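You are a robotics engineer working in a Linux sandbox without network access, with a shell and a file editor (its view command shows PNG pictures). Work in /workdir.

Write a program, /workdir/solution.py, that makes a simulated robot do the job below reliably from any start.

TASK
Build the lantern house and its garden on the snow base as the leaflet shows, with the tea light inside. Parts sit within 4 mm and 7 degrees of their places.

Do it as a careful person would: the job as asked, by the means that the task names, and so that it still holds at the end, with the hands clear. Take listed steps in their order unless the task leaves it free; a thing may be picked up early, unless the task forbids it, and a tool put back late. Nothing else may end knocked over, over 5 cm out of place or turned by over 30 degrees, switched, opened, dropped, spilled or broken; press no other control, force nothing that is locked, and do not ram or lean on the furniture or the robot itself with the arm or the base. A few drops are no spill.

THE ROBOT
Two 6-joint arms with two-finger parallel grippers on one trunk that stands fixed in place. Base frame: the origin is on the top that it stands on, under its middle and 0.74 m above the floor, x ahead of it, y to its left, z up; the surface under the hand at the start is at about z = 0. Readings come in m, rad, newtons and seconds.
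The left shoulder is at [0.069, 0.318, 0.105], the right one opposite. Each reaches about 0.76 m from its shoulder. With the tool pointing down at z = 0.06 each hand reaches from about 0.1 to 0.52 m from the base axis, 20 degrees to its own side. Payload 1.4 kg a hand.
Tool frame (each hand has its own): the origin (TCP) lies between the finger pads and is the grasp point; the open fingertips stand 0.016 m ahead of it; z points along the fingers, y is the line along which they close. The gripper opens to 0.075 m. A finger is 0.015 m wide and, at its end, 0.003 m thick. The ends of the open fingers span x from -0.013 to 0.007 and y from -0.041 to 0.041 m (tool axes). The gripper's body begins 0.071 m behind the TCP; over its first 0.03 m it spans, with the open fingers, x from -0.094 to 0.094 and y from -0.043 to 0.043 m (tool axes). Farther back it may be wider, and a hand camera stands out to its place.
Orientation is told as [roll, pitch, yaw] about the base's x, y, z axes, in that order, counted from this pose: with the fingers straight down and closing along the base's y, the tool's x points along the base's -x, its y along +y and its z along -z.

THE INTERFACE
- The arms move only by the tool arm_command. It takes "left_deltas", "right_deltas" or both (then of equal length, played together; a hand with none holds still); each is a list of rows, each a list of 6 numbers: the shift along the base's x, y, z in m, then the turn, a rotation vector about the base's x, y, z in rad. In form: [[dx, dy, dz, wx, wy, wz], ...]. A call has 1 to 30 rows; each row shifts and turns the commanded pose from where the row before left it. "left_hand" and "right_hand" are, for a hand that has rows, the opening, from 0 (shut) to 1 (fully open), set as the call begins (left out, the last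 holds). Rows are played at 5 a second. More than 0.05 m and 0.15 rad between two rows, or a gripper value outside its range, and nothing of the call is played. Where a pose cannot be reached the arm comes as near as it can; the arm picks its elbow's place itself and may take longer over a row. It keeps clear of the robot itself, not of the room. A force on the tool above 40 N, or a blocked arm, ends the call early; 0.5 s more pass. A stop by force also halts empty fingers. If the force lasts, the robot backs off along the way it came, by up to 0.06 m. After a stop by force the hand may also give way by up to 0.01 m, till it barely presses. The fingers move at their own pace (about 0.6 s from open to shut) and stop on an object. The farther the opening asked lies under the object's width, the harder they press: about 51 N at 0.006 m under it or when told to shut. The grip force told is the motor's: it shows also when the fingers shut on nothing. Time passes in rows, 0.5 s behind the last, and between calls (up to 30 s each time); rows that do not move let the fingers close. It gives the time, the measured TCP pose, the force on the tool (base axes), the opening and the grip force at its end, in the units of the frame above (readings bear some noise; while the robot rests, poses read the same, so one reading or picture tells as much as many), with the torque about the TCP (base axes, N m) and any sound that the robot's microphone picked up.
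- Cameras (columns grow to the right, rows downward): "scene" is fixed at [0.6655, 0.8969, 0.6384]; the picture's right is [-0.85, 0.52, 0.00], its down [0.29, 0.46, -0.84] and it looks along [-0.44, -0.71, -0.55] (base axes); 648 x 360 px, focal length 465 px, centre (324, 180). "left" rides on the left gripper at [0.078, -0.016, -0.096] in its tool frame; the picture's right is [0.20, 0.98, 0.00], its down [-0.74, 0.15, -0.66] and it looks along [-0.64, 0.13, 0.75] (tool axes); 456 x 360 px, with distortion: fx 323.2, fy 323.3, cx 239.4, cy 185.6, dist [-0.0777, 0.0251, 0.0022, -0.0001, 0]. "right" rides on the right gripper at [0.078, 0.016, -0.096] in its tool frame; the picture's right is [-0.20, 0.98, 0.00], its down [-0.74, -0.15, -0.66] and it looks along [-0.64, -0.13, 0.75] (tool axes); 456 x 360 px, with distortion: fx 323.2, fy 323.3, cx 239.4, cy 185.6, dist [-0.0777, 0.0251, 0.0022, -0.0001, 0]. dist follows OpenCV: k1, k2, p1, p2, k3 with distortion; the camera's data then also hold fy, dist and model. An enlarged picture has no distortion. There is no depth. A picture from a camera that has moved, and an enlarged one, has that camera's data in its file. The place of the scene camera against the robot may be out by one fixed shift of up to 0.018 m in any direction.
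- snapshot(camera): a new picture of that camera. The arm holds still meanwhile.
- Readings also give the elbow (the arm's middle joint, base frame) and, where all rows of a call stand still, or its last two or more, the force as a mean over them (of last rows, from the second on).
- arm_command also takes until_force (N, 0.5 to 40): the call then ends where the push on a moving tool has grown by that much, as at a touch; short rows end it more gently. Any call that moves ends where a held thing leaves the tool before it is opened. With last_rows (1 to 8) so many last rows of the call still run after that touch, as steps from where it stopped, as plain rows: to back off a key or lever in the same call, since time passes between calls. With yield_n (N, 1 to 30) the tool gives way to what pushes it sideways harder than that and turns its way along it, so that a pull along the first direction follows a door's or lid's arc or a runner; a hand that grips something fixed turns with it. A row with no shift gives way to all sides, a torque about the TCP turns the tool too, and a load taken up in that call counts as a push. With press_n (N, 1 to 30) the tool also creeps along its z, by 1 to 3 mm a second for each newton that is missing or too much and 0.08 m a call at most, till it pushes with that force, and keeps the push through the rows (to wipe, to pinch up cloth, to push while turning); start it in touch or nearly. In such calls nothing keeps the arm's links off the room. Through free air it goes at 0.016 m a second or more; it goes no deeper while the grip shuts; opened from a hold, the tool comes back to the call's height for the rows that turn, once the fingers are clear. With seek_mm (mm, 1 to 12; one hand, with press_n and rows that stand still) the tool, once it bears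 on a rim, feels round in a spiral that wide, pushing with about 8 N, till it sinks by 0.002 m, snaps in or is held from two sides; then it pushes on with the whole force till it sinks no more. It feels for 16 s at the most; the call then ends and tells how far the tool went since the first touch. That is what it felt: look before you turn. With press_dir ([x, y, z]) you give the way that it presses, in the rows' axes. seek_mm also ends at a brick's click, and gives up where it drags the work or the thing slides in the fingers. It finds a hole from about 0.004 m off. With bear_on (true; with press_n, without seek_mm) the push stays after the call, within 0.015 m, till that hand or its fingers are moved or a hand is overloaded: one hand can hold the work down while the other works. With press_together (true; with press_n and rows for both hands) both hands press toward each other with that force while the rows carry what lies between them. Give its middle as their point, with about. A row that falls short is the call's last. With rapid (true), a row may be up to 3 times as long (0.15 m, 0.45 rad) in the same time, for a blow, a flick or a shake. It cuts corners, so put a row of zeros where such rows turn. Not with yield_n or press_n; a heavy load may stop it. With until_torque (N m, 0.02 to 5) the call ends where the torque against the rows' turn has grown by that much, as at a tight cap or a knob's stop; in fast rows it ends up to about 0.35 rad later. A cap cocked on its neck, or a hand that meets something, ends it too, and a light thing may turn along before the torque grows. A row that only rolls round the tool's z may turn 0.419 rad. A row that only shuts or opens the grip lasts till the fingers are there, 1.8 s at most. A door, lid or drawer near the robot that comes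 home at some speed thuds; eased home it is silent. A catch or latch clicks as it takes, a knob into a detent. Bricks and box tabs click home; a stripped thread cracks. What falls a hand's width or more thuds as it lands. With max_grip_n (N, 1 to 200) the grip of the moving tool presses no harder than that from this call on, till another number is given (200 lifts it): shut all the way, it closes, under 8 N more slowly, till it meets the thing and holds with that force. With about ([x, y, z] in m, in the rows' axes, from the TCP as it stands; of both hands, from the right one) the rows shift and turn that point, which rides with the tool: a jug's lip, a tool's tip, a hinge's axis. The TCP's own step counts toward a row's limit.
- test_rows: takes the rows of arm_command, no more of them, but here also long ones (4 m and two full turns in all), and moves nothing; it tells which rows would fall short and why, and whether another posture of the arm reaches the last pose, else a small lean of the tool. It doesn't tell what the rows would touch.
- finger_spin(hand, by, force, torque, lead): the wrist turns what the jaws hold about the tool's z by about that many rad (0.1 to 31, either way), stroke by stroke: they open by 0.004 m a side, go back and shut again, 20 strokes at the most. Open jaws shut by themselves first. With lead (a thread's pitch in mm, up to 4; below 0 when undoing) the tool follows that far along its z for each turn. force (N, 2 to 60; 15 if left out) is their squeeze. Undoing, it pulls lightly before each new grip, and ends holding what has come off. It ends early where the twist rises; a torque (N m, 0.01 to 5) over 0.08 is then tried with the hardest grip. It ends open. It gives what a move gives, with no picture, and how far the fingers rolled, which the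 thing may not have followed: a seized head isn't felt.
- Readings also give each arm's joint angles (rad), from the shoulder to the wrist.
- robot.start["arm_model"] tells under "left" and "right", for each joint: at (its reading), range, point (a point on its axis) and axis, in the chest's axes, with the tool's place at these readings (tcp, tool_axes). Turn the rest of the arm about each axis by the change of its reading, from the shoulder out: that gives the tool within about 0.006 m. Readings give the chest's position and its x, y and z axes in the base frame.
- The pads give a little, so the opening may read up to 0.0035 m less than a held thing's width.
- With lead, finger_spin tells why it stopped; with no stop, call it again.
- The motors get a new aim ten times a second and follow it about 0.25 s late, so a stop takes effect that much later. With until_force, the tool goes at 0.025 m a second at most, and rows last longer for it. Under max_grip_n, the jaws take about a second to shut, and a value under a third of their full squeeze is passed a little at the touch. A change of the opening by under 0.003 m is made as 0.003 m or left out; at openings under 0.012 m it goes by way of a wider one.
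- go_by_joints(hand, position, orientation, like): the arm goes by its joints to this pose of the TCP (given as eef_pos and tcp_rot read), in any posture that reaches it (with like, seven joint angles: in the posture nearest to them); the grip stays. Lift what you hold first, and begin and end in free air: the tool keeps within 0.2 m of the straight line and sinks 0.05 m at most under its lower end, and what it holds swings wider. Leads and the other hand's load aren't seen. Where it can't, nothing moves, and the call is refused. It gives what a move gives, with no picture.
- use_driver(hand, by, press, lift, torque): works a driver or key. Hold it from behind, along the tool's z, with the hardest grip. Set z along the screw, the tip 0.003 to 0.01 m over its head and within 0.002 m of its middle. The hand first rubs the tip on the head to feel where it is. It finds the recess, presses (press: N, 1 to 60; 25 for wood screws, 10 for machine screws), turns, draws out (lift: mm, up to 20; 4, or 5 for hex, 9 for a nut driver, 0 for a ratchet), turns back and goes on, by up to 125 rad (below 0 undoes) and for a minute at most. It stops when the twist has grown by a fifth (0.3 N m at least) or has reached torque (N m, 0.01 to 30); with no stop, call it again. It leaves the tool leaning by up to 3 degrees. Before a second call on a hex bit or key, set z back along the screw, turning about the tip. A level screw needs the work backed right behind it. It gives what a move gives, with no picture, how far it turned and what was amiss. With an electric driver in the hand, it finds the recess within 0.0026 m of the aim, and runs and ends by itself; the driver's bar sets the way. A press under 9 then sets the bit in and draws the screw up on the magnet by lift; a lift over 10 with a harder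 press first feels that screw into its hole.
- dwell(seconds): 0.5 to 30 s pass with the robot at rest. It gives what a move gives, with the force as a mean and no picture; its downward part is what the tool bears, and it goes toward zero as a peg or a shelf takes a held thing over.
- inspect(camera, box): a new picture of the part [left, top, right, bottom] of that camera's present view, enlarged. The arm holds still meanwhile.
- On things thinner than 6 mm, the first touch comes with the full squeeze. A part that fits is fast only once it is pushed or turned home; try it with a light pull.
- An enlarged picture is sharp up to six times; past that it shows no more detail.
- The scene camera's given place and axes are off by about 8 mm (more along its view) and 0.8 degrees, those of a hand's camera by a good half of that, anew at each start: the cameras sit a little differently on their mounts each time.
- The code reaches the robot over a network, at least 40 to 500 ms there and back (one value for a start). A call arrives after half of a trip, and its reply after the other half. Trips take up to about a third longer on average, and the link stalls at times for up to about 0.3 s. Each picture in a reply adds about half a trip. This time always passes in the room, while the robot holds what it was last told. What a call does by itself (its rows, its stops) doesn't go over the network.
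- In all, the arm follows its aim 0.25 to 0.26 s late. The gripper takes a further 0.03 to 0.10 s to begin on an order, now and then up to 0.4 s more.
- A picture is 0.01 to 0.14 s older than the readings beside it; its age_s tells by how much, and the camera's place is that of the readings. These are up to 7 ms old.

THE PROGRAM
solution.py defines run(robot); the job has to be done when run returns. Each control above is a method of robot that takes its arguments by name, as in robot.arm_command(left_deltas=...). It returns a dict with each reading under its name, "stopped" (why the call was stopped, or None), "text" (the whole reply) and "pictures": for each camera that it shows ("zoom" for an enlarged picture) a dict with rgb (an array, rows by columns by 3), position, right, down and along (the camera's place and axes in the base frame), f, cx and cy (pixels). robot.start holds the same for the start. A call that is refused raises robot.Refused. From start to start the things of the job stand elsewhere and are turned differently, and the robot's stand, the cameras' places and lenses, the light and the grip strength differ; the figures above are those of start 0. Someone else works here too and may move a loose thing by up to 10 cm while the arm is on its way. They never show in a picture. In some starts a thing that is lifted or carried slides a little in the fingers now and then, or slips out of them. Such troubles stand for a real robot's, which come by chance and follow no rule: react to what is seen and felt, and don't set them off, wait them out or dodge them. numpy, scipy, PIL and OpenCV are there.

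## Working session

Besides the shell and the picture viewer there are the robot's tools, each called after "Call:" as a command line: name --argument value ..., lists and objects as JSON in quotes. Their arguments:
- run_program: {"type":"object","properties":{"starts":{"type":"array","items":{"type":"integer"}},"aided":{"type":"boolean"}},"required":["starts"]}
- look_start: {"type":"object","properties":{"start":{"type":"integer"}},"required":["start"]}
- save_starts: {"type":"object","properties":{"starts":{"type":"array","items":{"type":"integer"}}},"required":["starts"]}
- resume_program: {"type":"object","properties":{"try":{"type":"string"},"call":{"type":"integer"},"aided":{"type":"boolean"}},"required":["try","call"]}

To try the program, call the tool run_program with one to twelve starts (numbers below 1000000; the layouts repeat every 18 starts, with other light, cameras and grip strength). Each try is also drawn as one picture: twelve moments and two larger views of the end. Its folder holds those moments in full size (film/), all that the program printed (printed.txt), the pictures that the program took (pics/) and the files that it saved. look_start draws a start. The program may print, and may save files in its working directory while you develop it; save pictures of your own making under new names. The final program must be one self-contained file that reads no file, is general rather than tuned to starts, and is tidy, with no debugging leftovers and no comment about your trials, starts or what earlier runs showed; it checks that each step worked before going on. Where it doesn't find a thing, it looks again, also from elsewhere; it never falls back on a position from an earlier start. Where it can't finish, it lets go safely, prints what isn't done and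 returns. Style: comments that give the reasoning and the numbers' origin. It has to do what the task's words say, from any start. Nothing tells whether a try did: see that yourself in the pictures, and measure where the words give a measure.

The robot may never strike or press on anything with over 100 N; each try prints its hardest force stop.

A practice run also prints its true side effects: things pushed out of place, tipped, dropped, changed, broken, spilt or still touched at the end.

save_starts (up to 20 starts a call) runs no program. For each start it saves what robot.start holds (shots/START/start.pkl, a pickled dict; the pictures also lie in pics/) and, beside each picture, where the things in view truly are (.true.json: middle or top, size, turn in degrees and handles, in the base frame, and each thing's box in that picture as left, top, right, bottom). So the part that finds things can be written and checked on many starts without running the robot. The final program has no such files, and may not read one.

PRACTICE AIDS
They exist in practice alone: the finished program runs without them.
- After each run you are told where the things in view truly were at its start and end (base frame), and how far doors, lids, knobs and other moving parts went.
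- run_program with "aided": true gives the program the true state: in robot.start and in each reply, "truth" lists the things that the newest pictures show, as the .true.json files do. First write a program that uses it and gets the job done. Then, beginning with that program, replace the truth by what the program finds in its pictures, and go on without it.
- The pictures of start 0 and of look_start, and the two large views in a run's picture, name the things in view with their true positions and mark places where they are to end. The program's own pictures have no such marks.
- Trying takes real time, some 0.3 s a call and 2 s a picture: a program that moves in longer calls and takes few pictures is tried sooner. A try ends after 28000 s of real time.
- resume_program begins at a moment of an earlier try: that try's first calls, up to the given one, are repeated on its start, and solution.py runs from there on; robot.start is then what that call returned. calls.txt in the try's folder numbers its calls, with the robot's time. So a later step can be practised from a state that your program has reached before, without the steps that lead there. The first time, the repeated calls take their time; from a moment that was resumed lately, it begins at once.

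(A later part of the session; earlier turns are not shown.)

```bash
cd /workdir && cat src/j_job.py
```

```text
# ---------------------------------------------------------------- seating a part

# A chamfer of 1.2 mm leads a tab or peg in, and the hand lands to about 0.7 mm. A picture tells a seat's place as well
# as that across the line of sight, but worse along it, so the other arm watches from the side. Then the part is dabbed
# onto its seat, each time where the mouth is now likeliest to be, till it sinks.
LEAD_IN, TOUCH = 1.2 * MM, 0.6 * MM
DAB_HEIGHT, DAB_DEPTH = 4 * MM, 5.5 * MM                 # the arm gives 2 mm a newton, so a dab that misses presses with 2 N


def blur(shot, fit, frame, doubt):
    """The covariance, about the frame, of a fitted pose, or the given doubt where there is no fit.

    An outline that is a little off changes the size, and so the distance that the thing seems to have."""
    if not fit:
        return np.diag((doubt * UNITS) ** 2)
    line = place_of(shot.pose) - place_of(frame)
    share = EDGE_BIAS / min(0.06, norm(np.ptp(fit.outlines[0].points, axis=0)) / 2)
    bias = block_diag(spread_about(line, share * norm(line), EDGE_BIAS), spread_about(line, share / 2, share * 2))
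    return spread_in(frame, fit.spread, fit.frame) + bias


def askew(T, tool):
    """The angle by which a plate with this pose is out of line with the pads. They keep it in line, so a fit should too."""
    return np.arccos(np.abs(tool[:3, 1] @ T[:3, :3]).clip(0, 1).max())


class Seating:
    """Brings an arm's load onto its target. Places are those of the load's foot, counted from the middle of the seat's mouth."""

    def __init__(self, job, arm, guise):
        self.job, self.arm, self.thing, self.seat, self.guise = job, arm, arm.load, arm.load.target, guise
        self.bottom = -self.seat.depth * EZ
        self.sliding = self.thing is job.roof            # nothing guides it along its ridge, and it bears only at the bottom
        self.wobbly = bool(self.seat.host and self.seat.host.host)   # the roof and the snowman may move along with a dab
        self.watcher, self.side_on_host = None, None     # the other arm, and its camera's pose against the seat's board
        self.board_pose = None                           # that board's pose, as the own camera has it
        self.spread = None                               # the covariance of the foot's place
        self.discord = 0                                 # by how many standard deviations the two cameras differ
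        self.nudge = np.zeros(3)                         # makes up for what the dabs have been landing off

    def tool(self, foot):
        return self.seat.pose @ pose(p=foot - self.bottom) @ self.guise @ inv(self.thing.on_host)

    def foot(self, T=None):
        """The foot's place now, or with the part at another pose."""
        return place_of(inv(self.seat.pose) @ (self.thing.pose if T is None else T)) + self.bottom

    def post_watcher(self):
        """Send the other arm where it sees much of the part and of the seat."""
        job, thing, host, other = self.job, self.thing, self.seat.host, self.job.other(self.arm)
        poised = self.tool(DAB_HEIGHT * EZ)
        rim = apply(host.pose, host.body.edges[:, 0])
        rim = rim[np.argsort(norm(rim - place_of(self.seat.pose)))[:120:4]]
        screens = job.bodies([thing, host]) + self.arm.as_obstacles(0, self.arm.reach(poised)[0])
        points, worth = np.vstack([rim, apply(poised @ thing.on_host, thing.body.dots)]), np.r_[[0.05] * len(rim), [0.06] * len(thing.body.dots)]
        if job.watch(other, points, worth, poised, self.arm.mount, screens):
            self.watcher = other

    def sight_board(self):
        """If the part or the house hides the seat's board from the own camera, look from near by and come back."""
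        job, arm, board = self.job, self.arm, self.seat.host.root
        if not job.track(board, job.look(arm), FLAT, pose(p=place_of(self.seat.pose))):
            job.review(board, arm)
            job.park(job.other(arm))
            self.go_over()
        self.board_pose = board.pose

    def sight_seat(self, shot, side):
        """Move the seat to where the own camera sees it or last saw it, and the watcher's camera to match. Gives both fits."""
        job, host, mouth = self.job, self.seat.host, pose(p=place_of(self.seat.pose))
        host.root.pose = self.board_pose
        own = job.track(host.root, shot, FLAT, mouth, rider=host)
        self.board_pose = host.root.pose
        if self.side_on_host is not None:
            side.pose = host.root.pose @ self.side_on_host
        other = side and job.anchor(host.root, side, OTHER_ARM if self.side_on_host is None else STILL, mouth, 0.5, rider=host)
        if not (own or other) and False in (own, other):
            job.give_up(host.root)
        if other:
            self.side_on_host = inv(host.root.pose) @ side.pose
        return (job.track(host, shot, SEATED), side and job.anchor(host, side, SEATED)) if host.host else (own, other)

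    def sight(self, doubts=HELD):
        """See where the part is against its seat, and how well that is known. Tells whether any camera saw it.

        The own camera sees a flat part edge on, so it seeks a large slide only where the watcher does not show it."""
        job, thing, host = self.job, self.thing, self.seat.host
        frame, tool = pose(p=place_of(thing.pose)), self.arm.pose if thing.host is self.arm else None
        shot = job.look(self.arm)
        side = self.watcher and job.look(self.watcher, apply(thing.pose, thing.body.middle[None] / 2)[0], 0.05 + 0.6 * thing.body.radius)
        own_seat, side_seat = self.sight_seat(shot, side) if host else (None, None)
        other = side_seat and job.fit(thing, side, SIDELONG[:len(doubts)], least=0.5)
        slid = [moved(thing.pose, step_in(tool, thing.pose, other.pose) * SLIDING, tool)] if other and tool is not None else []
        own = job.fit(thing, shot, doubts[:1] if other and thing.flat else doubts, tool, hints=slid)
        if own and thing.name in SLOTS and tool is not None and askew(own.pose, tool) > askew(thing.pose, tool) + 1.5 * DEG:
            own = None
        thing.pose = own.pose if own else thing.pose
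        part_spread, seat_spread = blur(shot, own, frame, SIDELONG[0]), blur(shot, own_seat, frame, FLAT[0])
        spread, self.discord = part_spread + seat_spread, 0
        if other:                                            # a Kalman step, shared out between the part and its seat
            weight = np.linalg.inv(spread + blur(side, side_seat, frame, None) + blur(side, other, frame, None))
            apart = step_in(frame, thing.pose, other.pose)
            T = moved(thing.pose, part_spread @ weight @ apart, frame)
            host.root.pose = moved(host.root.pose, -seat_spread @ weight @ apart * [1, 1, 1, 0, 0, 1], frame)
            thing.pose, self.discord = T, np.sqrt(apart @ weight @ apart)
            print("   fused", (spread @ weight @ apart / UNITS).round(1), ((apart - spread @ weight @ apart) / UNITS).round(1), round(np.sqrt(apart @ weight @ apart), 1))  #D
            spread = (spread - spread @ weight @ spread) * max(1, self.discord ** 2 / 6)
        self.spread = self.seat.pose[:3, :3].T @ spread[:3, :3] @ self.seat.pose[:3, :3]
        job.robot.compare(self)  #D
        return bool(own or other)

    def may_be_home(self, slack):
        """Whether the last look lets the foot be within about `slack` of the seat's bottom."""
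        miss = self.foot() - self.bottom
        return miss @ np.linalg.solve(4 * self.spread + slack ** 2 * np.eye(3), miss) < 1

    def caught(self):
        """Whether this is the roof with one end still on a gable, which tilts its ridge by 5 degrees."""
        return self.sliding and abs(self.thing.miss(self.seat)[4]) > 3 * DEG

    def over(self, place):
        """The foot's place just over this one. A dab that jammed half way in makes the mouth seem lower than it is."""
        return np.r_[place[:2], max(place[2], 0) + DAB_HEIGHT]

    def hover(self):
        return raised(self.arm, self.tool(self.bottom), self.seat.aside)

    def go_over(self):
        self.job.travel(self.arm, self.arm.reach(self.hover())[0], rest=2)

    def approach(self):
        """Go over the seat, and again if the pictures from there show it elsewhere."""
        self.job.park(self.job.other(self.arm))
        if self.seat.host:
            self.seat.host.root.level()
        self.go_over()
        if self.seat.host:
            self.sight_board()
            self.post_watcher()
        for _ in range(2):
            self.sight()
            if alike(self.hover(), self.arm.pose, 8 * MM, 8 * DEG):
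                break
            self.guise = self.job.best_guise(self.arm, self.seat)
            if self.guise is None:
                raise Trouble(f"the {self.thing.name} has slid in the fingers")
            self.go_over()

    def poise(self, place, doubts=HELD):
        """Hold the part just over this place and look. If it has slid far in the fingers, the way has to be planned anew."""
        tool = self.tool(self.over(place) + self.seat.own_aside / 4)
        self.arm.follow([tool], 0.004)
        if self.arm.settle(tool, place_of(self.thing.on_host), 1.2 * MM) > 6 * MM:
            raise Trouble(f"the {self.thing.name} does not get over its place")
        self.sight(doubts)
        if not (alike(tool, self.tool(self.over(place)), 0.015, 12 * DEG) and self.arm.holds(self.arm.load_width)):
            raise Trouble(f"the {self.thing.name} has slid in the fingers")
        if self.discord > 4:
            raise Trouble(f"the two cameras do not agree on the {self.thing.name}")

    def lower(self, place, heights, angles, firm=0):
        """Rock the part through these heights over the place. It is expected to bear from the height `firm` down."""
        pivot, presses = place_of(self.thing.on_host), np.clip(firm - heights, 0, DAB_DEPTH)[:, None]
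        sideways = self.arm.downward(pivot) @ self.seat.pose[:3, :3] * LEVEL
        self.arm.follow(rocking(self.tool(place + heights[:, None] * EZ + presses * sideways), pivot, angles), 0.004)

    def dab(self, aim, depth):
        """Touch down at the aim, and give the place where the foot ended on its host.

        The next dab makes up for half of this one's error, but does not fight an obstacle."""
        heights = np.interp(np.arange(16), [4, 10], [self.over(aim)[2] - aim[2], -depth])
        self.lower(aim + self.nudge, heights, [14, 11, 8, 4, 0, 0, 0, 0, 12, 14, 14, 12, 9, 5, 0, 0], self.bottom[2] * self.sliding)
        landed = np.r_[aim[:2], self.foot()[2]] if self.wobbly else self.foot()
        self.nudge = np.clip(self.nudge + (aim - landed) * LEVEL / 2, -1.5 * MM, 1.5 * MM)
        print("   dab", (aim / MM).round(1), (self.foot() / MM).round(1), self.arm.force)  #D
        return landed

    def lay(self):
        """Any place on the table will do."""
        self.poise(np.zeros(3))
        self.dab(np.zeros(3), 0.7 * DAB_DEPTH)
        return True

    def likeliest_mouth(self, misses):
        """Where to dab next, given the poses that were asked for and reached by the dabs that did not sink.

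        The height at which they were stopped tells where along a line of sight the mouth is."""
        mouths = RANDOM.standard_t(3, (3000, 3)) @ np.linalg.cholesky(self.spread + TOUCH ** 2 * np.eye(3)).T
        odds = np.ones(len(mouths))
        if misses:
            feet = self.foot(np.array(misses))
            near = np.exp(-(norm(mouths[:, None, None, :2] - feet[..., :2]) / LEAD_IN) ** 4)
            odds = (1 - near * [0.4, 0.8]).prod((1, 2)) / (1 + ((mouths[:, 2] - np.percentile(feet[:, 1, 2], 70)) / TOUCH) ** 2) ** 1.5
        gains = np.exp(-(cdist(mouths[:600, :2], mouths[:, :2]) / LEAD_IN) ** 2) @ odds
        return np.r_[mouths[gains.argmax(), :2], np.average(mouths[:, 2], weights=odds)]

    def press_on(self, aim, place):
        """Press deeper at this place for as long as the part gives way. Tells whether it has sunk into something."""
        depth, before = self.seat.depth, aim[2]
        for pressed in np.arange(2 * DAB_DEPTH, depth + DAB_DEPTH + 2 * MM, DAB_DEPTH):
            if self.foot()[2] > before - LEAD_IN:
                break
            before = self.foot()[2]
            heights = -np.minimum(pressed - np.r_[3.6, 1.8, [0] * 6] * MM, depth + 4 * MM)
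            self.lower(np.r_[place[:2], aim[2]], heights, [10, 12, 14, 12, 9, 5, 0, 0], -depth)
            print("     on", (self.foot() / MM).round(1), self.arm.force)  #D
        return self.foot()[2] < max(aim[2], -0.2 * depth) - 0.6 * depth

    def insert(self):
        """Dab till the part sinks, and see that it has sunk into its seat.

        All but the plates may swivel in the fingers with each dab. A host that has moved along is dragged back."""
        host, swivels = self.seat.host, self.thing.name not in SLOTS
        aim, misses = np.zeros(3), []
        for count in range(14):
            if swivels or count % 3 == 0:
                self.poise(aim, DABBED if count and swivels else HELD)
            if not count:
                first_place = place_of(host.on_host @ self.seat.on_host)
            aim = self.likeliest_mouth(misses)
            landed = self.dab(aim, DAB_DEPTH)
            misses.append([self.tool(place) @ self.thing.on_host for place in (aim, landed)])
            sunk = self.press_on(aim, aim if self.sliding else landed)
            if sunk:
                self.sight(HELD[:1]) or self.sight()
                sunk = self.may_be_home(3.5 * MM) and not self.caught()
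                print("   home", sunk, ((self.foot() - self.bottom) / MM).round(1), self.arm.force)  #D
            on_base = host.on_host @ self.seat.on_host
            drift = (place_of(on_base) - first_place) @ on_base[:3, :3] * LEVEL
            if self.wobbly and norm(drift) > 1.5 * MM:
                print("     back", (drift / MM).round(1))  #D
                self.lower(self.foot() - drift, np.full(6, -3 * MM), [10, 12, 9, 5, 0, 0])
            if sunk:
                return True
            if self.foot()[2] < max(aim[2], 0) - 2 * LEAD_IN:
                self.arm.follow([self.tool(self.over(np.r_[self.foot()[:2], aim[2]]))], 0.003)

    def sits(self):
        """Whether the part, once let go, is on its seat, with a margin against the 4 mm and 7 degrees allowed.

        Taking it out again has its risks too, so a doubtful part is first looked at from better places."""
        self.thing.put(self.seat.host, self.seat.pose @ self.guise)
        good = self.sight(SEATED) and self.may_be_home(2.7 * MM) and norm(self.thing.miss(self.seat)[3:5]) < 4.5 * DEG
        print("   sits", good, (self.thing.miss(self.seat) / UNITS).round(1))  #D
        if not good and self.seat.host:
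            self.thing.pose = self.seat.pose @ self.guise
            good = self.job.examine(self.thing) and self.thing.within(self.seat, 3 * MM, 5.5 * DEG)
        if not good or self.caught():
            return False
        if self.thing.has_face and self.seat is self.thing.home:
< truncated lines 253-327 >
...elf.ways_home(thing, holds, {taker: 0})
        prices = holds[taker].beside(np.min([way[0] for way in ways], 0), giver, inv(thing.on_host), giver.load_width)
        for k in cheapest(prices, 12):
            q = meeting(holds[giver], holds[taker], holds[taker].tools[k])
            if q is not None:
                print("  plan", taker.hand, round(prices[k], 1), k[0] // len(LEANS), round(LEANS[k[0] % len(LEANS)] / DEG), "PASS", min(ways, key=lambda way: way[0][k])[2] is thing.home)  #D
                return holds[taker].tools[k], holds[taker].widths[k[0]], min(ways, key=lambda way: way[0][k])[2], q
        raise Trouble(f"the {thing.name} cannot be handed over as it is held")

    def sight(self, thing, shot):
        """Make sure of a thing that is to be taken, of the board that it stands in and of its loose neighbours."""
        if not shot:
            raise Trouble(f"there is no view of the {thing.name}")
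        if thing.host and self.track(thing.root, shot, FLAT) is False:
            self.give_up(thing.root)
        if not self.track(thing, shot, LOOSE):
            self.give_up(thing)
        for other in self.parts:
            if other.found and not other.host and 0 < norm(place_of(other.pose) - place_of(thing.pose)) < 0.12:
                self.track(other, shot, FLAT[:1], least=0.6)

    def sight_again(self, thing, shot):
        """From where the fingers come in, a plate is seen edge on; the board that it stands in places it better."""
        if not (thing.host and self.track(thing.root, shot, FLAT, rider=thing) or self.track(thing, shot, JUST_SEEN, least=0.25)):
            self.give_up(thing)

    def sight_face(self, thing):
        """Find which way the snowman looks, from his likeliest front. A turn that hides his face scores nothing, and
        one that expects it where it is not scores less."""
        turns, scores = turn(2, np.arange(360) * DEG), np.zeros(360)
        for _ in range(4):
            shot = self.look_at(thing, thing.pose, side=FRONT)
            self.sight(thing, shot)
            points = apply(thing.pose @ turns, FACE).reshape(-1, 3)
            plain = [(Body(*thing.body.solids[:-1]), thing.pose, 0), *self.bodies([thing])]
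            shown = shot.shows(shot.pixels(points)) & ~hidden(place_of(shot.pose), points, plain)
            like = likeness(sample(shot.tones, shot.pixels(points)).reshape(360, -1, 3), FACE_PAINTS)
            scores += ((like - 0.25) * shown.reshape(360, -1)).sum(1)
            best = sum(np.roll(scores, k) for k in range(-3, 4)).argmax()
            thing.pose, scores = thing.pose @ turns[best], np.roll(scores, -best)
            print("   face", best, round(yaw_of(thing.pose) / DEG), scores[0].round(1))  #D
            if scores[0] > 2:
                break

    def take(self, thing):
        """Shut a hand on the thing. Gives the arm and its tool's pose."""
        if thing.has_face and not thing.at_home:
            self.sight_face(thing)
        arm, hold, width = self.plan(thing, self.arms)
        self.sight(thing, self.look_at(thing, thing.pose, arm, arm.reach(backed(arm, thing.pose @ hold))[0]))
        self.park(self.other(arm))
        for _ in range(3):
            arm, hold, width = self.plan(thing, [arm])
            arm.set_gap(width + SPARE, 1)
            planned = thing.pose @ hold
            self.travel(arm, arm.reach(backed(arm, planned))[0], rest=2)
            self.sight_again(thing, self.look(arm))
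            if norm(place_of(thing.pose @ hold) - place_of(planned)) < 5 * MM:
                return arm, self.grasp(arm, thing, hold, width)
        raise Trouble(f"the {thing.name} does not stay put")

    def grasp(self, arm, thing, hold, width):
        """Come in along the fingers and shut them. Gives the tool's pose."""
        tool = thing.pose @ hold
        try:
            arm.follow([backed(arm, tool, share) for share in (1, 0.8, 0.6, 0.45, 0.3, 0.2, 0.1, 0.05)], 0.004)
            if arm.settle(tool, FINGERTIP, 1.3 * MM) > 3 * MM:
                raise Trouble(f"the fingers do not get around the {thing.name}")
            off = step_between(np.eye(4), inv(tool) @ arm.pose)
            arm.set_gap(0, 6, max_grip_n=thing.squeeze)
            print("  grip", (off * np.repeat([1 / MM, 1 / DEG], 3)).round(1), "gap", round(arm.gap / MM, 1), width / MM)  #D
            if not arm.holds(width):
                if not thing.host:
                    thing.lose()                             # it may not lie as it is thought to
                raise Trouble(f"the fingers missed the {thing.name}")
        except Trouble:
            self.let_go(arm, width)
            raise
        thing.host, thing.on_host = arm, inv(hold @ stepped(np.eye(4), off * SLIDING))
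        arm.load, arm.load_width = thing, width
        return tool

    def hand_over(self, giver):
        """Pass the load to the other hand. The arms do not quite agree on places, so the taker looks from two sides first."""
        thing, taker = giver.load, self.other(giver)
        self.park(taker)
        self.track(thing, self.look(giver), HELD, giver.pose)
        hold, width, target, q = self.plan_passing(giver)
        self.travel(giver, q, rest=2)
        self.track(thing, self.look(giver), HELD, giver.pose)
        held, dots = thing.on_host, apply(thing.pose, thing.body.dots)
        try:
            taker.set_gap(width + SPARE, 1)
            self.watch(taker, dots, np.full(len(dots), 0.1), thing.pose @ hold, taker.mount, giver.as_obstacles(0))
            self.track(thing, self.look(taker, dots.mean(0), 0.05 + thing.body.radius), OFFERED)
            self.travel(taker, taker.reach(backed(taker, thing.pose @ hold))[0], rest=2)
            if not self.track(thing, self.look(taker), (LOOSE[0], OFFERED[1]), least=0.3):
                raise Trouble(f"the {thing.name} is not where it is held out")
            self.grasp(taker, thing, hold, width)
        except Trouble:
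            thing.on_host = held
            raise
        thing.target = target
        self.let_go(giver, giver.load_width)

    def lift(self, arm, tool):
        clear = shift(z=LIFT) @ tool
        arm.follow([clear, *line(clear, raised(arm, tool), 0.008, 0.04)], 0.004)

    def let_go(self, arm, width):
        """Stop pushing, open the fingers where they are, and draw them back."""
        tool = arm.pose
        arm.follow([tool] * 2, 0.004)
        arm.set_gap(width + SPARE, 3)
        arm.load = None
        arm.follow([backed(arm, tool, share) for share in (0.1, 0.2, 0.3, 0.45, 0.6, 0.8, 1, 1)])

    def best_guise(self, arm, seat):
        """The turn in which the arm's load is best left on the seat, or None if the arm cannot leave it there."""
        thing = arm.load
        lenient = [(body, T, margin - 3 * MM) for body, T, margin in self.obstacles(arm, alone=True)]
        prices = station_prices(arm, thing, seat.pose, (seat.pose @ thing.guises @ inv(thing.on_host))[None],
                                np.array([arm.load_width]), turning_prices(thing, seat), lenient, seat.aside)[0]
        return thing.guises[prices.argmin()] if np.isfinite(prices.min()) else None

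    def set_down(self, arm, seats):
        """Leave the arm's load on the first of these seats that it can reach as it is held. Tells whether it sits there."""
        thing = arm.load
        for thing.target in seats:
            guise = self.best_guise(arm, thing.target)
            if guise is not None:
                break
        else:
            thing.target = None                              # it has to change hands
            raise Trouble(f"the {thing.name} cannot be set down as it is held")
        seating = Seating(self, arm, guise)
        seating.approach()
        mark(self, "over " + thing.name)  #D
        try:
            if not (seating.insert() if thing.target.depth else seating.lay()):
                raise Trouble(f"the {thing.name} does not go into its place")
        except Trouble:
            self.lift(arm, arm.pose)
            raise
        self.let_go(arm, arm.load_width)
        return seating.sits()

    def install(self, thing):
        """Bring the thing home, whatever befalls it on the way. If it will not go in as it is held, it is set down elsewhere."""
        failures = 0
        for arm in self.arms:
            arm.refused.clear()
        for _ in range(14):
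            try:
                del self.shots[:-1]                          # older pictures no longer show the table as it is
                self.take_stock()
                if thing.host not in self.arms:
                    self.lift(*self.take(thing))
                elif failures:
                    self.review(self.base, thing.host)
                if thing.target is None and failures < 3:
                    self.hand_over(thing.host)
                spares, target = self.spare_seats(thing, failures > 2), [thing.target] * bool(thing.target)
                sits = self.set_down(thing.host, target + spares if failures < 2 else spares + target)
                if sits and thing.target is thing.home:
                    return
                failures = 0
            except Trouble as trouble:
                print(f"{trouble}; trying again")
                failures = (failures + (not self.missing())) * (thing.host in self.arms)
                self.check_loads()
        raise Trouble(f"the {thing.name} does not get into its place")

    def check_loads(self):
        """The fingers shut when their load slips. It has then fallen, unless they have caught it again."""
        for arm in self.arms:
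            thing = arm.load
            if thing and (arm.slipped or not arm.holds(arm.load_width)):
                arm.load, arm.slipped = None, False
                arm.set_gap(0, 6)
                if arm.gap > 1.5 * MM:
                    self.regain(arm, thing)
                else:
                    thing.pose = shift(z=-apply(thing.pose, thing.body.dots)[:, 2].min()) @ thing.pose
                    thing.lose()

    def regain(self, arm, thing):
        """Find how far the thing has slid and swung, given that it touches both fingers."""
        def pinched(T):
            return np.all([np.abs(clearance(apply(inv(T) @ tool, balls[:, :3]), balls[:, 3], [(thing.body, np.eye(4), 0)])) < 2 * MM
                           for balls in (finger, finger * [1, -1, 1, 1])], 0)

        arm.load, arm.load_width = thing, arm.gap + MM
        tool, finger, shot = arm.pose, FINGER_BALLS + [0, arm.load_width / 2, 0, 0], self.look(arm)
        slides = RANDOM.normal(size=(4, 3000, 6)) * [15, 0, 25, 0, 35, 0] * UNITS
        T = max((self.search(thing, [shot], pinched, poses=each) for each in moved(thing.pose, slides, tool)), key=lambda each: each[1])[0]
        if T is not None:
            print("  regain", (step_in(tool, thing.pose, T) / UNITS).round())  #D
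            thing.pose = moved(thing.pose, step_in(tool, thing.pose, T) * SLIDING, tool)

    def examine(self, thing):
        """Place a seated part against what bears it, from near by and from two sides. Tells whether it was seen.

        Each picture counts by how well it shows both."""
        frame, weights, pulls = pose(p=place_of(thing.pose)), [], []
        for side in (EX / 2 + EY, EX / 2 - EY, -EX):
            shot = len(weights) < 2 and self.look_at(thing, thing.pose, side=side)
            board = shot and self.anchor(thing.root, shot, OTHER_ARM, frame, rider=thing.host)
            fit = board and self.fit(thing, shot, SEATED)
            if fit:
                weights.append(np.linalg.inv(blur(shot, board, frame, None) + blur(shot, fit, frame, None)))
                pulls.append(weights[-1] @ step_in(frame, thing.pose, fit.pose))
        if weights:
            thing.pose = moved(thing.pose, np.linalg.solve(sum(weights), sum(pulls)), frame)
        print("   examined", thing.name, len(weights), (thing.miss(thing.home) / UNITS).round(1))  #D
        return bool(weights)

    def centre_roof(self):
        """The roof has 5 mm of play each way along its ridge. If it has slid, it is taken beside the chimney and slid back."""
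        roof = self.roof
        for _ in range(3):
            slid = self.examine(roof) * place_of(inv(roof.home.pose) @ roof.pose)[0]
            if abs(slid) < 2.7 * MM:
                return
            try:
                arm, tool = self.take(roof)
                arm.settle(pose(p=-slid * roof.home.pose[:3, 0]) @ tool, FINGERTIP, MM)
            except Trouble as trouble:
                print(trouble)
            roof.put(self.base, roof.home.pose)
            for arm in self.arms:
                if arm.load:
                    self.let_go(arm, arm.load_width)

    def strays(self):
        """The parts that later steps have put out of place. All are seen from two sides, and doubtful ones examined.

        Those before the roof are shut in by it."""
        def doubtful(thing, shot):
            fit = self.fit(thing, shot, SEATED)
            return fit is False or fit and not thing.within(thing.home, 2.5 * MM, 5 * DEG, fit.pose)

        shots = [self.look_at(self.base, self.base.pose, side=side) for side in (FRONT + EX, FRONT - EX)]
        shots = [shot for shot in shots if shot and self.anchor(self.base, shot, OTHER_ARM)]
        return [thing for thing in self.parts[self.parts.index(self.roof):]
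                if any(doubtful(thing, shot) for shot in shots)
                and not (self.examine(thing) and thing.within(thing.home, 3.7 * MM, 6.5 * DEG))]

    def build(self):
        if self.base.found: self.survey = lambda: None  #D
        self.survey()
        for _ in range(3):
            while self.undone:
                thing = self.undone[0]
                mark(self, thing.name)  #D
                if not (thing is self.roof and thing.at_home):
                    self.install(thing)
                if self.roof in (thing, thing.host):
                    self.centre_roof()
                self.robot.judge(self, thing)  #D
                self.undone.remove(thing)
            mark(self, "end")  #D
            self.undone = self.strays()
            if not self.undone:
                return
        raise Trouble("parts keep coming out of place")

    def retire(self):
        """Set down what a hand still holds, and draw both arms back."""
        self.check_loads()
        for arm in self.arms:
            for step in (lambda: arm.load and self.set_down(arm, self.spare_seats(arm.load) + self.spare_seats(arm.load, True)), lambda: self.park(arm)):
                try:
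                    step()
                except Trouble as trouble:
                    print(trouble)


def run(robot):
    job = Job(robot)
    try:
        job.build()
        print("The lantern house and its garden are built.")
    except (Trouble, robot.Refused) as trouble:
        print(f"Stopped, as {trouble}. Not done: {', '.join(thing.name for thing in job.undone)}.")
    job.retire()
```

Call:
run_program --starts '[185,191,189,181,183,184]' --aided true

```text
start 185: the program ran to its end; ended at 1502 s after 544 calls; force stops 0; side effects: none; picture: runs/054_start185/film.png
truly, at the start (base frame, m): snow base middle [0.332, 0.175, 0.01], turned -136.0 degrees; battery tea light middle [0.284, 0.317, 0.019], turned -143.0 degrees; red door gable middle [0.489, 0.354, 0.066], turned -155.0 degrees; white back gable middle [0.512, 0.304, 0.066], turned -155.0 degrees; side wall middle [0.442, 0.454, 0.043], turned -155.0 degrees; side wall middle [0.465, 0.404, 0.043], turned -155.0 degrees; picket fence middle [0.419, 0.504, 0.029], turned -155.0 degrees; grey roof middle [0.408, 0.014, 0.04], turned -135.0 degrees; orange chimney middle [0.217, 0.054, 0.021], turned 119.0 degrees; tall fir tree middle [0.26, -0.003, 0.055], turned 46.0 degrees; small fir tree middle [0.035, 0.127, 0.013], turned 173.0 degrees; wooden snowman middle [0.338, -0.199, 0.038], turned 34.0 degrees; star post middle [0.173, -0.108, 0.063], turned -127.0 degrees; black top hat middle [0.195, 0.222, 0.009], turned -151.0 degrees; garden block middle [0.194, -0.08, 0.008], turned -127.0 degrees; lantern house leaflet middle [0.58, -0.053, 0.133], turned -135.0 degrees
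truly, at the end (base frame, m): snow base middle [0.332, 0.175, 0.01], turned -136.0 degrees; red door gable middle [0.317, 0.198, 0.07], turned -136.0 degrees; side wall middle [0.377, 0.197, 0.047], turned 134.0 degrees; side wall middle [0.315, 0.138, 0.047], turned 134.0 degrees; picket fence middle [0.342, 0.277, 0.033], turned -136.0 degrees; grey roof middle [0.347, 0.167, 0.113], turned -136.0 degrees; orange chimney middle [0.347, 0.167, 0.162], turned 138.0 degrees; tall fir tree middle [0.434, 0.211, 0.065], turned -50.0 degrees; wooden snowman middle [0.238, 0.14, 0.048], turned -136.0 degrees; star post middle [0.389, 0.258, 0.067], turned 44.0 degrees; black top hat middle [0.238, 0.14, 0.086], turned 154.0 degrees
BUILT
cpu 273 calls 544 pics 195 MB 408

start 191: the program ran to its end; ended at 1446 s after 523 calls; force stops 0; side effects: none; picture: runs/054_start191/film.png
truly, at the start (base frame, m): snow base middle [0.3, 0.341, 0.01], turned -38.0 degrees; battery tea light middle [0.093, 0.176, 0.019], turned -163.0 degrees; red door gable middle [0.578, 0.353, 0.066], turned -143.0 degrees; white back gable middle [0.611, 0.309, 0.066], turned -143.0 degrees; side wall middle [0.512, 0.441, 0.043], turned -143.0 degrees; side wall middle [0.545, 0.397, 0.043], turned -143.0 degrees; picket fence middle [0.479, 0.485, 0.029], turned -143.0 degrees; grey roof middle [0.362, 0.097, 0.04], turned -48.0 degrees; orange chimney middle [0.0, 0.18, 0.021], turned -46.0 degrees; tall fir tree middle [0.137, -0.114, 0.055], turned -33.0 degrees; small fir tree middle [0.215, 0.206, 0.038], turned -73.0 degrees; wooden snowman middle [0.183, -0.154, 0.016], turned -168.0 degrees; star post middle [0.192, -0.013, 0.063], turned -137.0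 degrees; black top hat middle [0.095, -0.009, 0.009], turned -9.0 degrees; garden block middle [0.218, 0.011, 0.008], turned -137.0 degrees; lantern house leaflet middle [0.556, -0.004, 0.133], turned -135.0 degrees
truly, at the end (base frame, m): snow base middle [0.3, 0.341, 0.01], turned -38.0 degrees; red door gable middle [0.279, 0.323, 0.07], turned 142.0 degrees; white back gable middle [0.332, 0.389, 0.07], turned 142.0 degrees; side wall middle [0.339, 0.329, 0.047], turned -128.0 degrees; picket fence middle [0.198, 0.338, 0.033], turned 142.0 degrees; grey roof middle [0.305, 0.356, 0.113], turned -38.0 degrees; orange chimney middle [0.306, 0.356, 0.162], turned 159.0 degrees; tall fir tree middle [0.252, 0.437, 0.065], turned -83.0 degrees; small fir tree middle [0.406, 0.321, 0.048], turned -124.0 degrees; wooden snowman middle [0.348, 0.253, 0.048], turned -40.0 degrees; star post middle [0.211, 0.39, 0.067], turned -38.0 degrees; black top hat middle [0.347, 0.253, 0.086], turned 37.0 degrees
BUILT
cpu 284 calls 523 pics 193 MB 410

start 189: the simulator could not run this start; take another

start 181: the program ran to its end; ended at 1148 s after 475 calls; force stops 0; side effects: none; picture: runs/054_start181/film.png
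truly, at the start (base frame, m): snow base middle [0.281, -0.147, 0.01], turned -85.0 degrees; battery tea light middle [0.246, -0.409, 0.019], turned 32.0 degrees; red door gable middle [0.338, 0.096, 0.066], turned -90.0 degrees; white back gable middle [0.393, 0.097, 0.066], turned -90.0 degrees; side wall middle [0.228, 0.096, 0.043], turned -90.0 degrees; side wall middle [0.283, 0.096, 0.043], turned -90.0 degrees; picket fence middle [0.173, 0.095, 0.029], turned -90.0 degrees; grey roof middle [0.455, -0.2, 0.04], turned 87.0 degrees; orange chimney middle [0.102, -0.104, 0.021], turned -180.0 degrees; tall fir tree middle [0.471, -0.489, 0.055], turned -111.0 degrees; small fir tree middle [0.2, -0.343, 0.038], turned 96.0 degrees; wooden snowman middle [0.292, -0.555, 0.038], turned -66.0 degrees; star post middle [0.422, -0.41, 0.063], turned -84.0 degrees; black top hat middle [0.188, -0.495, 0.009], turned 141.0 degrees; wall block middle [0.288, 0.096, 0.008], turned -90.0 degrees; garden block middle [0.419, -0.376, 0.008], turned -84.0 degrees
truly, at the end (base frame, m): snow base middle [0.281, -0.147, 0.01], turned -85.0 degrees; red door gable middle [0.254, -0.144, 0.07], turned -85.0 degrees; white back gable middle [0.338, -0.136, 0.07], turned -85.0 degrees; side wall middle [0.292, -0.098, 0.047], turned -175.0 degrees; picket fence middle [0.208, -0.075, 0.033], turned -85.0 degrees; grey roof middle [0.295, -0.14, 0.113], turned 95.0 degrees; orange chimney middle [0.294, -0.14, 0.162], turned -169.0 degrees; tall fir tree middle [0.317, -0.045, 0.065], turned 155.0 degrees; small fir tree middle [0.34, -0.237, 0.048], turned 95.0 degrees; wooden snowman middle [0.25, -0.242, 0.048], turned -85.0 degrees; star post middle [0.254, -0.051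, 0.067], turned 95.0 degrees; black top hat middle [0.25, -0.242, 0.086], turned 133.0 degrees
BUILT
cpu 263 calls 475 pics 177 MB 394

start 183: the program ran to its end; ended at 1747 s after 622 calls; force stops 0; side effects: none; picture: runs/054_start183/film.png
truly, at the start (base frame, m): snow base middle [0.3, 0.04, 0.01], turned -90.0 degrees; battery tea light middle [0.181, -0.19, 0.019], turned -163.0 degrees; red door gable middle [0.403, 0.297, 0.066], turned -74.0 degrees; white back gable middle [0.456, 0.312, 0.066], turned -74.0 degrees; side wall middle [0.297, 0.267, 0.043], turned -74.0 degrees; side wall middle [0.35, 0.282, 0.043], turned -74.0 degrees; picket fence middle [0.244, 0.252, 0.029], turned -74.0 degrees; grey roof middle [0.46, 0.059, 0.04], turned -95.0 degrees; orange chimney middle [0.156, -0.06, 0.021], turned -12.0 degrees; tall fir tree middle [0.387, -0.341, 0.055], turned 118.0 degrees; small fir tree middle [0.126, -0.01, 0.038], turned 64.0 degrees; wooden snowman middle [0.621, -0.156, 0.038], turned 52.0 degrees; star post middle [0.4, -0.201, 0.063], turned -89.0 degrees; black top hat middle [0.419, -0.278, 0.009], turned 1.0 degrees; wall block middle [0.355, 0.284, 0.008], turned -74.0 degrees; garden block middle [0.399, -0.166, 0.008], turned -89.0 degrees
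truly, at the end (base frame, m): snow base middle [0.3, 0.04, 0.01], turned -90.0 degrees; red door gable middle [0.273, 0.045, 0.07], turned -90.0 degrees; side wall middle [0.315, 0.088, 0.047], turned 0.0 degrees; picket fence middle [0.234, 0.118, 0.033], turned -90.0 degrees; grey roof middle [0.315, 0.045, 0.113], turned -90.0 degrees; orange chimney middle [0.316, 0.045, 0.162], turned -1.0 degrees; tall fir tree middle [0.345, 0.138, 0.065], turned 49.0 degrees; small fir tree middle [0.35, -0.055, 0.048], turned 31.0 degrees; wooden snowman middle [0.26, -0.052, 0.048], turned -90.0 degrees; star post middle [0.282, 0.138, 0.067], turned -90.0 degrees; black top hat middle [0.26, -0.052, 0.086], turned 4.0 degrees
BUILT
cpu 375 calls 622 pics 220 MB 414

start 184: the program ran to its end; ended at 1562 s after 554 calls; force stops 0; side effects: none; picture: runs/054_start184/film.png
truly, at the start (base frame, m): snow base middle [0.305, -0.064, 0.01], turned -88.0 degrees; battery tea light middle [0.478, 0.017, 0.019], turned -135.0 degrees; red door gable middle [0.335, 0.221, 0.066], turned -64.0 degrees; white back gable middle [0.384, 0.245, 0.066], turned -64.0 degrees; side wall middle [0.237, 0.172, 0.043], turned -64.0 degrees; side wall middle [0.286, 0.196, 0.043], turned -64.0 degrees; picket fence middle [0.187, 0.147, 0.029], turned -64.0 degrees; grey roof middle [0.475, -0.115, 0.04], turned 95.0 degrees; orange chimney middle [0.371, -0.433, 0.021], turned 167.0 degrees; tall fir tree middle [0.443, -0.446, 0.055], turned -104.0 degrees; small fir tree middle [0.157, -0.072, 0.038], turned -39.0 degrees; wooden snowman middle [0.563, -0.322, 0.038], turned 106.0 degrees; star post middle [0.39, -0.31, 0.063], turned -90.0 degrees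; black top hat middle [0.154, -0.4, 0.009], turned 152.0 degrees; wall block middle [0.29, 0.198, 0.008], turned -64.0 degrees; garden block middle [0.39, -0.275, 0.008], turned -90.0 degrees
truly, at the end (base frame, m): snow base middle [0.305, -0.064, 0.01], turned -88.0 degrees; red door gable middle [0.278, -0.06, 0.07], turned -88.0 degrees; side wall middle [0.322, -0.101, 0.047], turned 2.0 degrees; picket fence middle [0.236, 0.011, 0.033], turned -88.0 degrees; grey roof middle [0.32, -0.059, 0.113], turned 92.0 degrees; orange chimney middle [0.321, -0.059, 0.162], turned 107.0 degrees; tall fir tree middle [0.347, 0.035, 0.065], turned 155.0 degrees; small fir tree middle [0.359, -0.157, 0.048], turned 89.0 degrees; wooden snowman middle [0.269, -0.158, 0.048], turned -89.0 degrees; star post middle [0.284, 0.033, 0.067], turned -88.0 degrees; black top hat middle [0.269, -0.157, 0.086], turned 173.0 degrees
BUILT
cpu 279 calls 554 pics 201 MB 437
```

```bash
cd /workdir && ALL=1 python dev/sum.py 054 | head -120
```

```text
== 054_start181
  survey:  finds 9
 tea light 56 109 394   right 2.7 0 5 | grips 1 dabs 1 wide 0 | [ 0. -1.  0.] foot 0.013 tilt 0 yaw 120
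 left wall 83 118 394   right 1.4 0 -15 | grips 1 dabs 1 wide 0 | [-0.  0.  1.] foot 0.011 tilt 0 yaw -180
 right wall 112 129 394 right 1.5 0 -15 | grips 1 dabs 1 wide 0 | [-0. -0.  0.] foot 0.011 tilt 0 yaw -180
 red gable 141 139 394  right 3.1 1 -25 | grips 1 dabs 1 wide 0 | [-0.  0. -0.] foot 0.011 tilt 0 yaw 0
 white gable 171 153 394 right 3.8 1 -30 | grips 1 dabs 1 wide 0 | [ 0.  1. -0.] foot 0.011 tilt 0 yaw 0
 roof 204 165 394       right 2.1 0 -15 | grips 1 dabs 1 wide 0 | [-1. -1.  0.] foot 0.073 tilt 0 yaw 90
         examined roof 2 [-1.  -0.1  0.6  0.1  0.1 -0.2]
 chimney 239 178 394    right 1.4 0 -30 | grips 1 dabs 1 wide 1 | [-1.  0. -1.] foot 0.141 tilt 0 yaw -174
         examined roof 2 [-0.8  0.2  0.8  0.1 -0.  -0.2]
 tall tree 278 194 394  right 1.9 0 15 | grips 1 dabs 1 wide 0 | [-0. -0. -0.] foot 0.01 tilt 0 yaw -120
 small tree 310 207 394 right 1.1 0 10 | grips 1 dabs 1 wide 0 | [-0. -0.  1.] foot 0.01 tilt 0 yaw -180
 star 340 215 394       right 2.8 0 -15 | grips 1 dabs 1 wide 0 | [-1.  1.  1.] foot 0.01 tilt 1 yaw -180
 snowman 373 222 394    right 0.5 0 -5 | grips 1 dabs 1 wide 0 | [-0.  1. -0.] foot 0.01 tilt 0 yaw 0
 fence 407 233 394      right 2.0 0 -10 | grips 1 dabs 1 wide 0 | [-0.  1.  0.] foot 0.011 tilt 0 yaw 0
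 hat 436 242 394        right 4.2 0 -15 | grips 1 dabs 1 wide 0 | [0. 0. 1.] foot 0.076 tilt 1 yaw -142
 end 468 259 394        [] | grips 0 dabs 0 wide 0 |
         BUILT
         cpu 263 calls 475 pics 177 MB 394
== 054_start183
  survey:  finds 9
 tea light 55 102 392   right 3.2 0 5 | grips 1 dabs 1 wide 0 | [ 1. -1.  0.] foot 0.013 tilt 0 yaw 162
 left wall 85 113 392   left 0.8 0 -5 | grips 1 dabs 1 wide 0 | [0. 0. 0.] foot 0.011 tilt 0 yaw 0
 right wall 119 124 392 left 1.1 0 -5 | grips 1 dabs 2 wide 0 | [1. 0. 1.] foot 0.011 tilt 0 yaw 0
 red gable 155 139 392  left 2.1 1 -5 | grips 1 dabs 2 wide 0 | [ 0.  0. -0.] foot 0.011 tilt 0 yaw 0
 white gable 185 152 392 left 3.1 1 -20 | grips 1 dabs 1 wide 0 | [ 0.  0. -0.] foot 0.011 tilt 0 yaw 0
 roof 216 166 392       left 2.7 0 -20 | grips 3 dabs 1 wide 0 | [0. 1. 0.] foot 0.073 tilt 0 yaw -90
         ! 230 stopped in row 5 (left hand): the held thing left the tool; the commanded pose is no
         the left arm stopped: stopped in row 5 (left hand): the held thing left the tool; the comm
         ! 249 stopped in row 6 (left hand): the held thing left the tool; the commanded pose is no
         the left arm stopped: stopped in row 6 (left hand): the held thing left the tool; the comm
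         examined roof 2 [-0.2  0.3  0.7  0.1 -0.4  0. ]
 chimney 294 251 392    left 1.6 0 -25 | grips 1 dabs 1 wide 0 | [-0.  1. -1.] foot 0.141 tilt 0 yaw -1
         examined roof 2 [ 0.1 -0.1  1.1  0.1 -0.6 -0.1]
 tall tree 335 271 392  left 1.8 0 15 | grips 2 dabs 3 wide 0 | [-0. -0. -0.] foot 0.01 tilt 0 yaw 139
 small tree 403 302 392 right 1.4 0 10 | grips 1 dabs 2 wide 0 | [ 0. -0.  1.] foot 0.01 tilt 0 yaw 121
 star 439 312 392       right 3.4 0 -20 | grips 1 dabs 1 wide 0 | [-0.  0.  0.] foot 0.01 tilt 0 yaw 0
 snowman 472 321 392    right 6.0 1 5 | grips 2 dabs 2 wide 0 | [ 0. -0.  0.] foot 0.01 tilt 0 yaw 0
 fence 543 347 393      left 1.5 0 40 | grips 1 dabs 5 wide 1 | [0. 1. 0.] foot 0.011 tilt 0 yaw 0
 hat 585 358 394        right 4.3 0 -10 | grips 1 dabs 1 wide 0 | [ 1. -0.  1.] foot 0.076 tilt 1 yaw 94
 end 615 371 414        [] | grips 0 dabs 0 wide 0 |
         BUILT
         cpu 375 calls 622 pics 220 MB 414
== 054_start184
  survey:  finds 9
 tea light 58 102 376   right 4.7 0 5 | grips 1 dabs 1 wide 0 | [1. 0. 0.] foot 0.013 tilt 0 yaw -63
 left wall 87 109 376   left 1.3 0 -15 | grips 1 dabs 3 wide 0 | [-0. -0.  1.] foot 0.011 tilt 0 yaw 0
 right wall 121 119 376 left 2.2 0 -30 | grips 1 dabs 1 wide 0 | [0. 1. 0.] foot 0.011 tilt 0 yaw 0
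 red gable 152 131 376  left 2.5 1 -20 | grips 1 dabs 2 wide 0 | [ 0.  0. -0.] foot 0.011 tilt 0 yaw 0
 white gable 184 142 376 left 3.1 1 -25 | grips 1 dabs 1 wide 1 | [-0.  0. -0.] foot 0.011 tilt 0 yaw 0
 roof 216 158 376       right 2.6 0 -25 | grips 1 dabs 1 wide 0 | [1. 0. 1.] foot 0.073 tilt 0 yaw 90
         examined roof 2 [-0.2  0.3  1.  -0.3 -0.2  0.1]
 chimney 256 173 376    right 1.5 0 40 | grips 1 dabs 1 wide 2 | [ 1.  2. -1.] foot 0.141 tilt 0 yaw 105
         examined roof 2 [ 0.4  0.4  1.1 -0.1 -0.6  0.1]
 tall tree 295 194 376  right 2.3 0 15 | grips 1 dabs 2 wide 0 | [ 1.  0. -0.] foot 0.01 tilt 0 yaw -117
 small tree 332 204 376 right 1.2 0 10 | grips 1 dabs 5 wide 0 | [-0.  1.  1.] foot 0.01 tilt 0 yaw 177
 star 387 215 376       right 3.2 0 -10 | grips 1 dabs 1 wide 0 | [0. 0. 0.] foot 0.01 tilt 0 yaw 0
 snowman 419 223 405    right 3.5 0 -30 | grips 1 dabs 2 wide 0 | [1. 1. 0.] foot 0.01 tilt 0 yaw -1
 fence 468 242 406      right 2.0 0 -15 | grips 1 dabs 1 wide 0 | [1. 1. 0.] foot 0.011 tilt 0 yaw 0
 hat 498 252 407        right 4.0 0 -10 | grips 1 dabs 5 wide 0 | [0. 0. 1.] foot 0.076 tilt 2 yaw -98
 end 548 275 408        [] | grips 0 dabs 0 wide 0 |
         BUILT
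         cpu 279 calls 554 pics 201 MB 437
== 054_start185
  survey:  finds 9
 tea light 57 94 370    left 2.7 0 5 | grips 1 dabs 2 wide 0 | [ 1. -1. -0.] foot 0.013 tilt 0 yaw 6
 left wall 91 102 370   left 1.2 0 -10 | grips 1 dabs 1 wide 0 | [-0.  0.  1.] foot 0.011 tilt 0 yaw -180
 right wall 123 114 370 left 1.1 0 -10 | grips 1 dabs 1 wide 0 | [ 0. -0.  1.] foot 0.011 tilt 0 yaw -180
 red gable 153 126 370  left 2.7 1 -15 | grips 1 dabs 3 wide 0 | [-0.  0. -0.] foot 0.011 tilt 0 yaw 0
 white gable 186 139 370 left 3.1 1 -10 | grips 1 dabs 2 wide 0 | [-0. -1. -0.] foot 0.011 tilt 0 yaw 0
 roof 219 154 370       left 2.1 0 -15 | grips 1 dabs 2 wide 0 | [-1.  0.  1.] foot 0.073 tilt 0 yaw -90
         examined roof 2 [ 0.4  0.1  0.2  0.   0.  -0.2]
 chimney 261 170 370    left 1.5 0 30 | grips 1 dabs 1 wide 1 | [-1.  2. -0.] foot 0.141 tilt 0 yaw -176
         examined roof 2 [ 0.7 -0.1  0.7 -0.  -0.8  0.1]
 tall tree 300 190 370  left 1.2 0 15 | grips 1 dabs 2 wide 0 | [-0. -0.  0.] foot 0.01 tilt 0 yaw 86
 small tree 338 204 370 left 4.2 0 0 PASS True | grips 2 dabs 1 wide 0 | [-0.  0.  0.] foot 0.01 tilt 0 yaw 119
 star 384 219 370       left 6.7 0 -10 | grips 1 dabs 2 wide 0 | [-1. -2.  1.] foot 0.01 tilt 2 yaw -180
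 snowman 422 227 372    right 6.7 1 15 | grips 1 dabs 2 wide 0 | [-0. -0.  0.] foot 0.01 tilt 0 yaw 0
 fence 464 241 388      left 1.5 0 -15 | grips 1 dabs 6 wide 0 | [-0.  1.  0.] foot 0.011 tilt 0 yaw 0
 hat 502 251 392        left 4.1 0 -10 | grips 1 dabs 1 wide 1 | [ 0. -1.  1.] foot 0.076 tilt 2 yaw -70
 end 531 266 407        [] | grips 0 dabs 0 wide 0 |
         examined star 2 [-0.5 -2.4  0.5  1.6 -0.3  0.2]
         BUILT
         cpu 273 calls 544 pics 195 MB 408
== 054_start191
  survey:  finds 9
 tea light 56 91 396    left 2.6 0 0 | grips 1 dabs 1 wide 0 | [-0. -0. -0.] foot 0.013 tilt 0 yaw -72
 left wall 84 99 396    left 1.7 0 -20 | grips 1 dabs 3 wide 0 | [0. 0. 0.] foot 0.011 tilt 0 yaw 179
 right wall 115 112 396 left 1.9 0 -20 | grips 1 dabs 2 wide 0 | [ 1. -0.  1.] foot 0.011 tilt 0 yaw -180
 red gable 147 125 396  left 3.7 1 -30 | grips 1 dabs 1 wide 0 | [-0. -0. -0.] foot 0.011 tilt 0 yaw -180
         WATCH 157 red gable (array([0.578, 0.353, 0.066]), 0) -> [0.579 0.352 0.069] 0 -143.0
 white gable 178 137 396 left 4.8 1 -40 | grips 1 dabs 1 wide 0 | [ 1.  1. -0.] foot 0.011 tilt 0 yaw -180
 roof 207 150 396       left 2.5 0 -10 | grips 1 dabs 1 wide 0 | [-0. -0.  1.] foot 0.073 tilt 0 yaw -91
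         examined roof 2 [-0.7  0.2  0.5 -0.2  0.1  0. ]
 chimney 243 164 396    left 2.0 0 -20 | grips 1 dabs 2 wide 0 | [ 0.  1. -0.] foot 0.141 tilt 0 yaw 106
         examined roof 2 [-0.4 -0.2  0.4 -0.1  0.1  0.2]
 tall tree 285 191 396  left 1.2 0 15 | grips 1 dabs 3 wide 0 | [1. 1. 0.] foot 0.01 tilt 0 yaw -45
 small tree 326 207 396 left 1.0 0 0 | grips 1 dabs 2 wide 0 | [ 1. -1.  0.] foot 0.01 tilt 0 yaw -86
 star 361 220 396       left 2.1 0 15 | grips 1 dabs 3 wide 0 | [-2.  2.  1.] foot 0.009 tilt 3 yaw 0
 snowman 401 234 396    left 4.2 1 25 PASS True | grips 2 dabs 1 wide 1 | [0. 0. 0.] foot 0.01 tilt 0 yaw -2
 fence 454 251 398      left 3.5 0 -25 | grips 1 dabs 1 wide 0 | [-1.  2.  0.] foot 0.011 tilt 0 yaw 180
 hat 482 261 402        left 4.2 0 -10 | grips 1 dabs 1 wide 0 | [-1. -1.  1.] foot 0.076 tilt 1 yaw 75
 end 511 275 406        [] | grips 0 dabs 0 wide 0 |
         examined star 2 [-2.1  0.3  1.1 -0.  -1.8  0.2]
         BUILT
         cpu 284 calls 523 pics 193 MB 410
```

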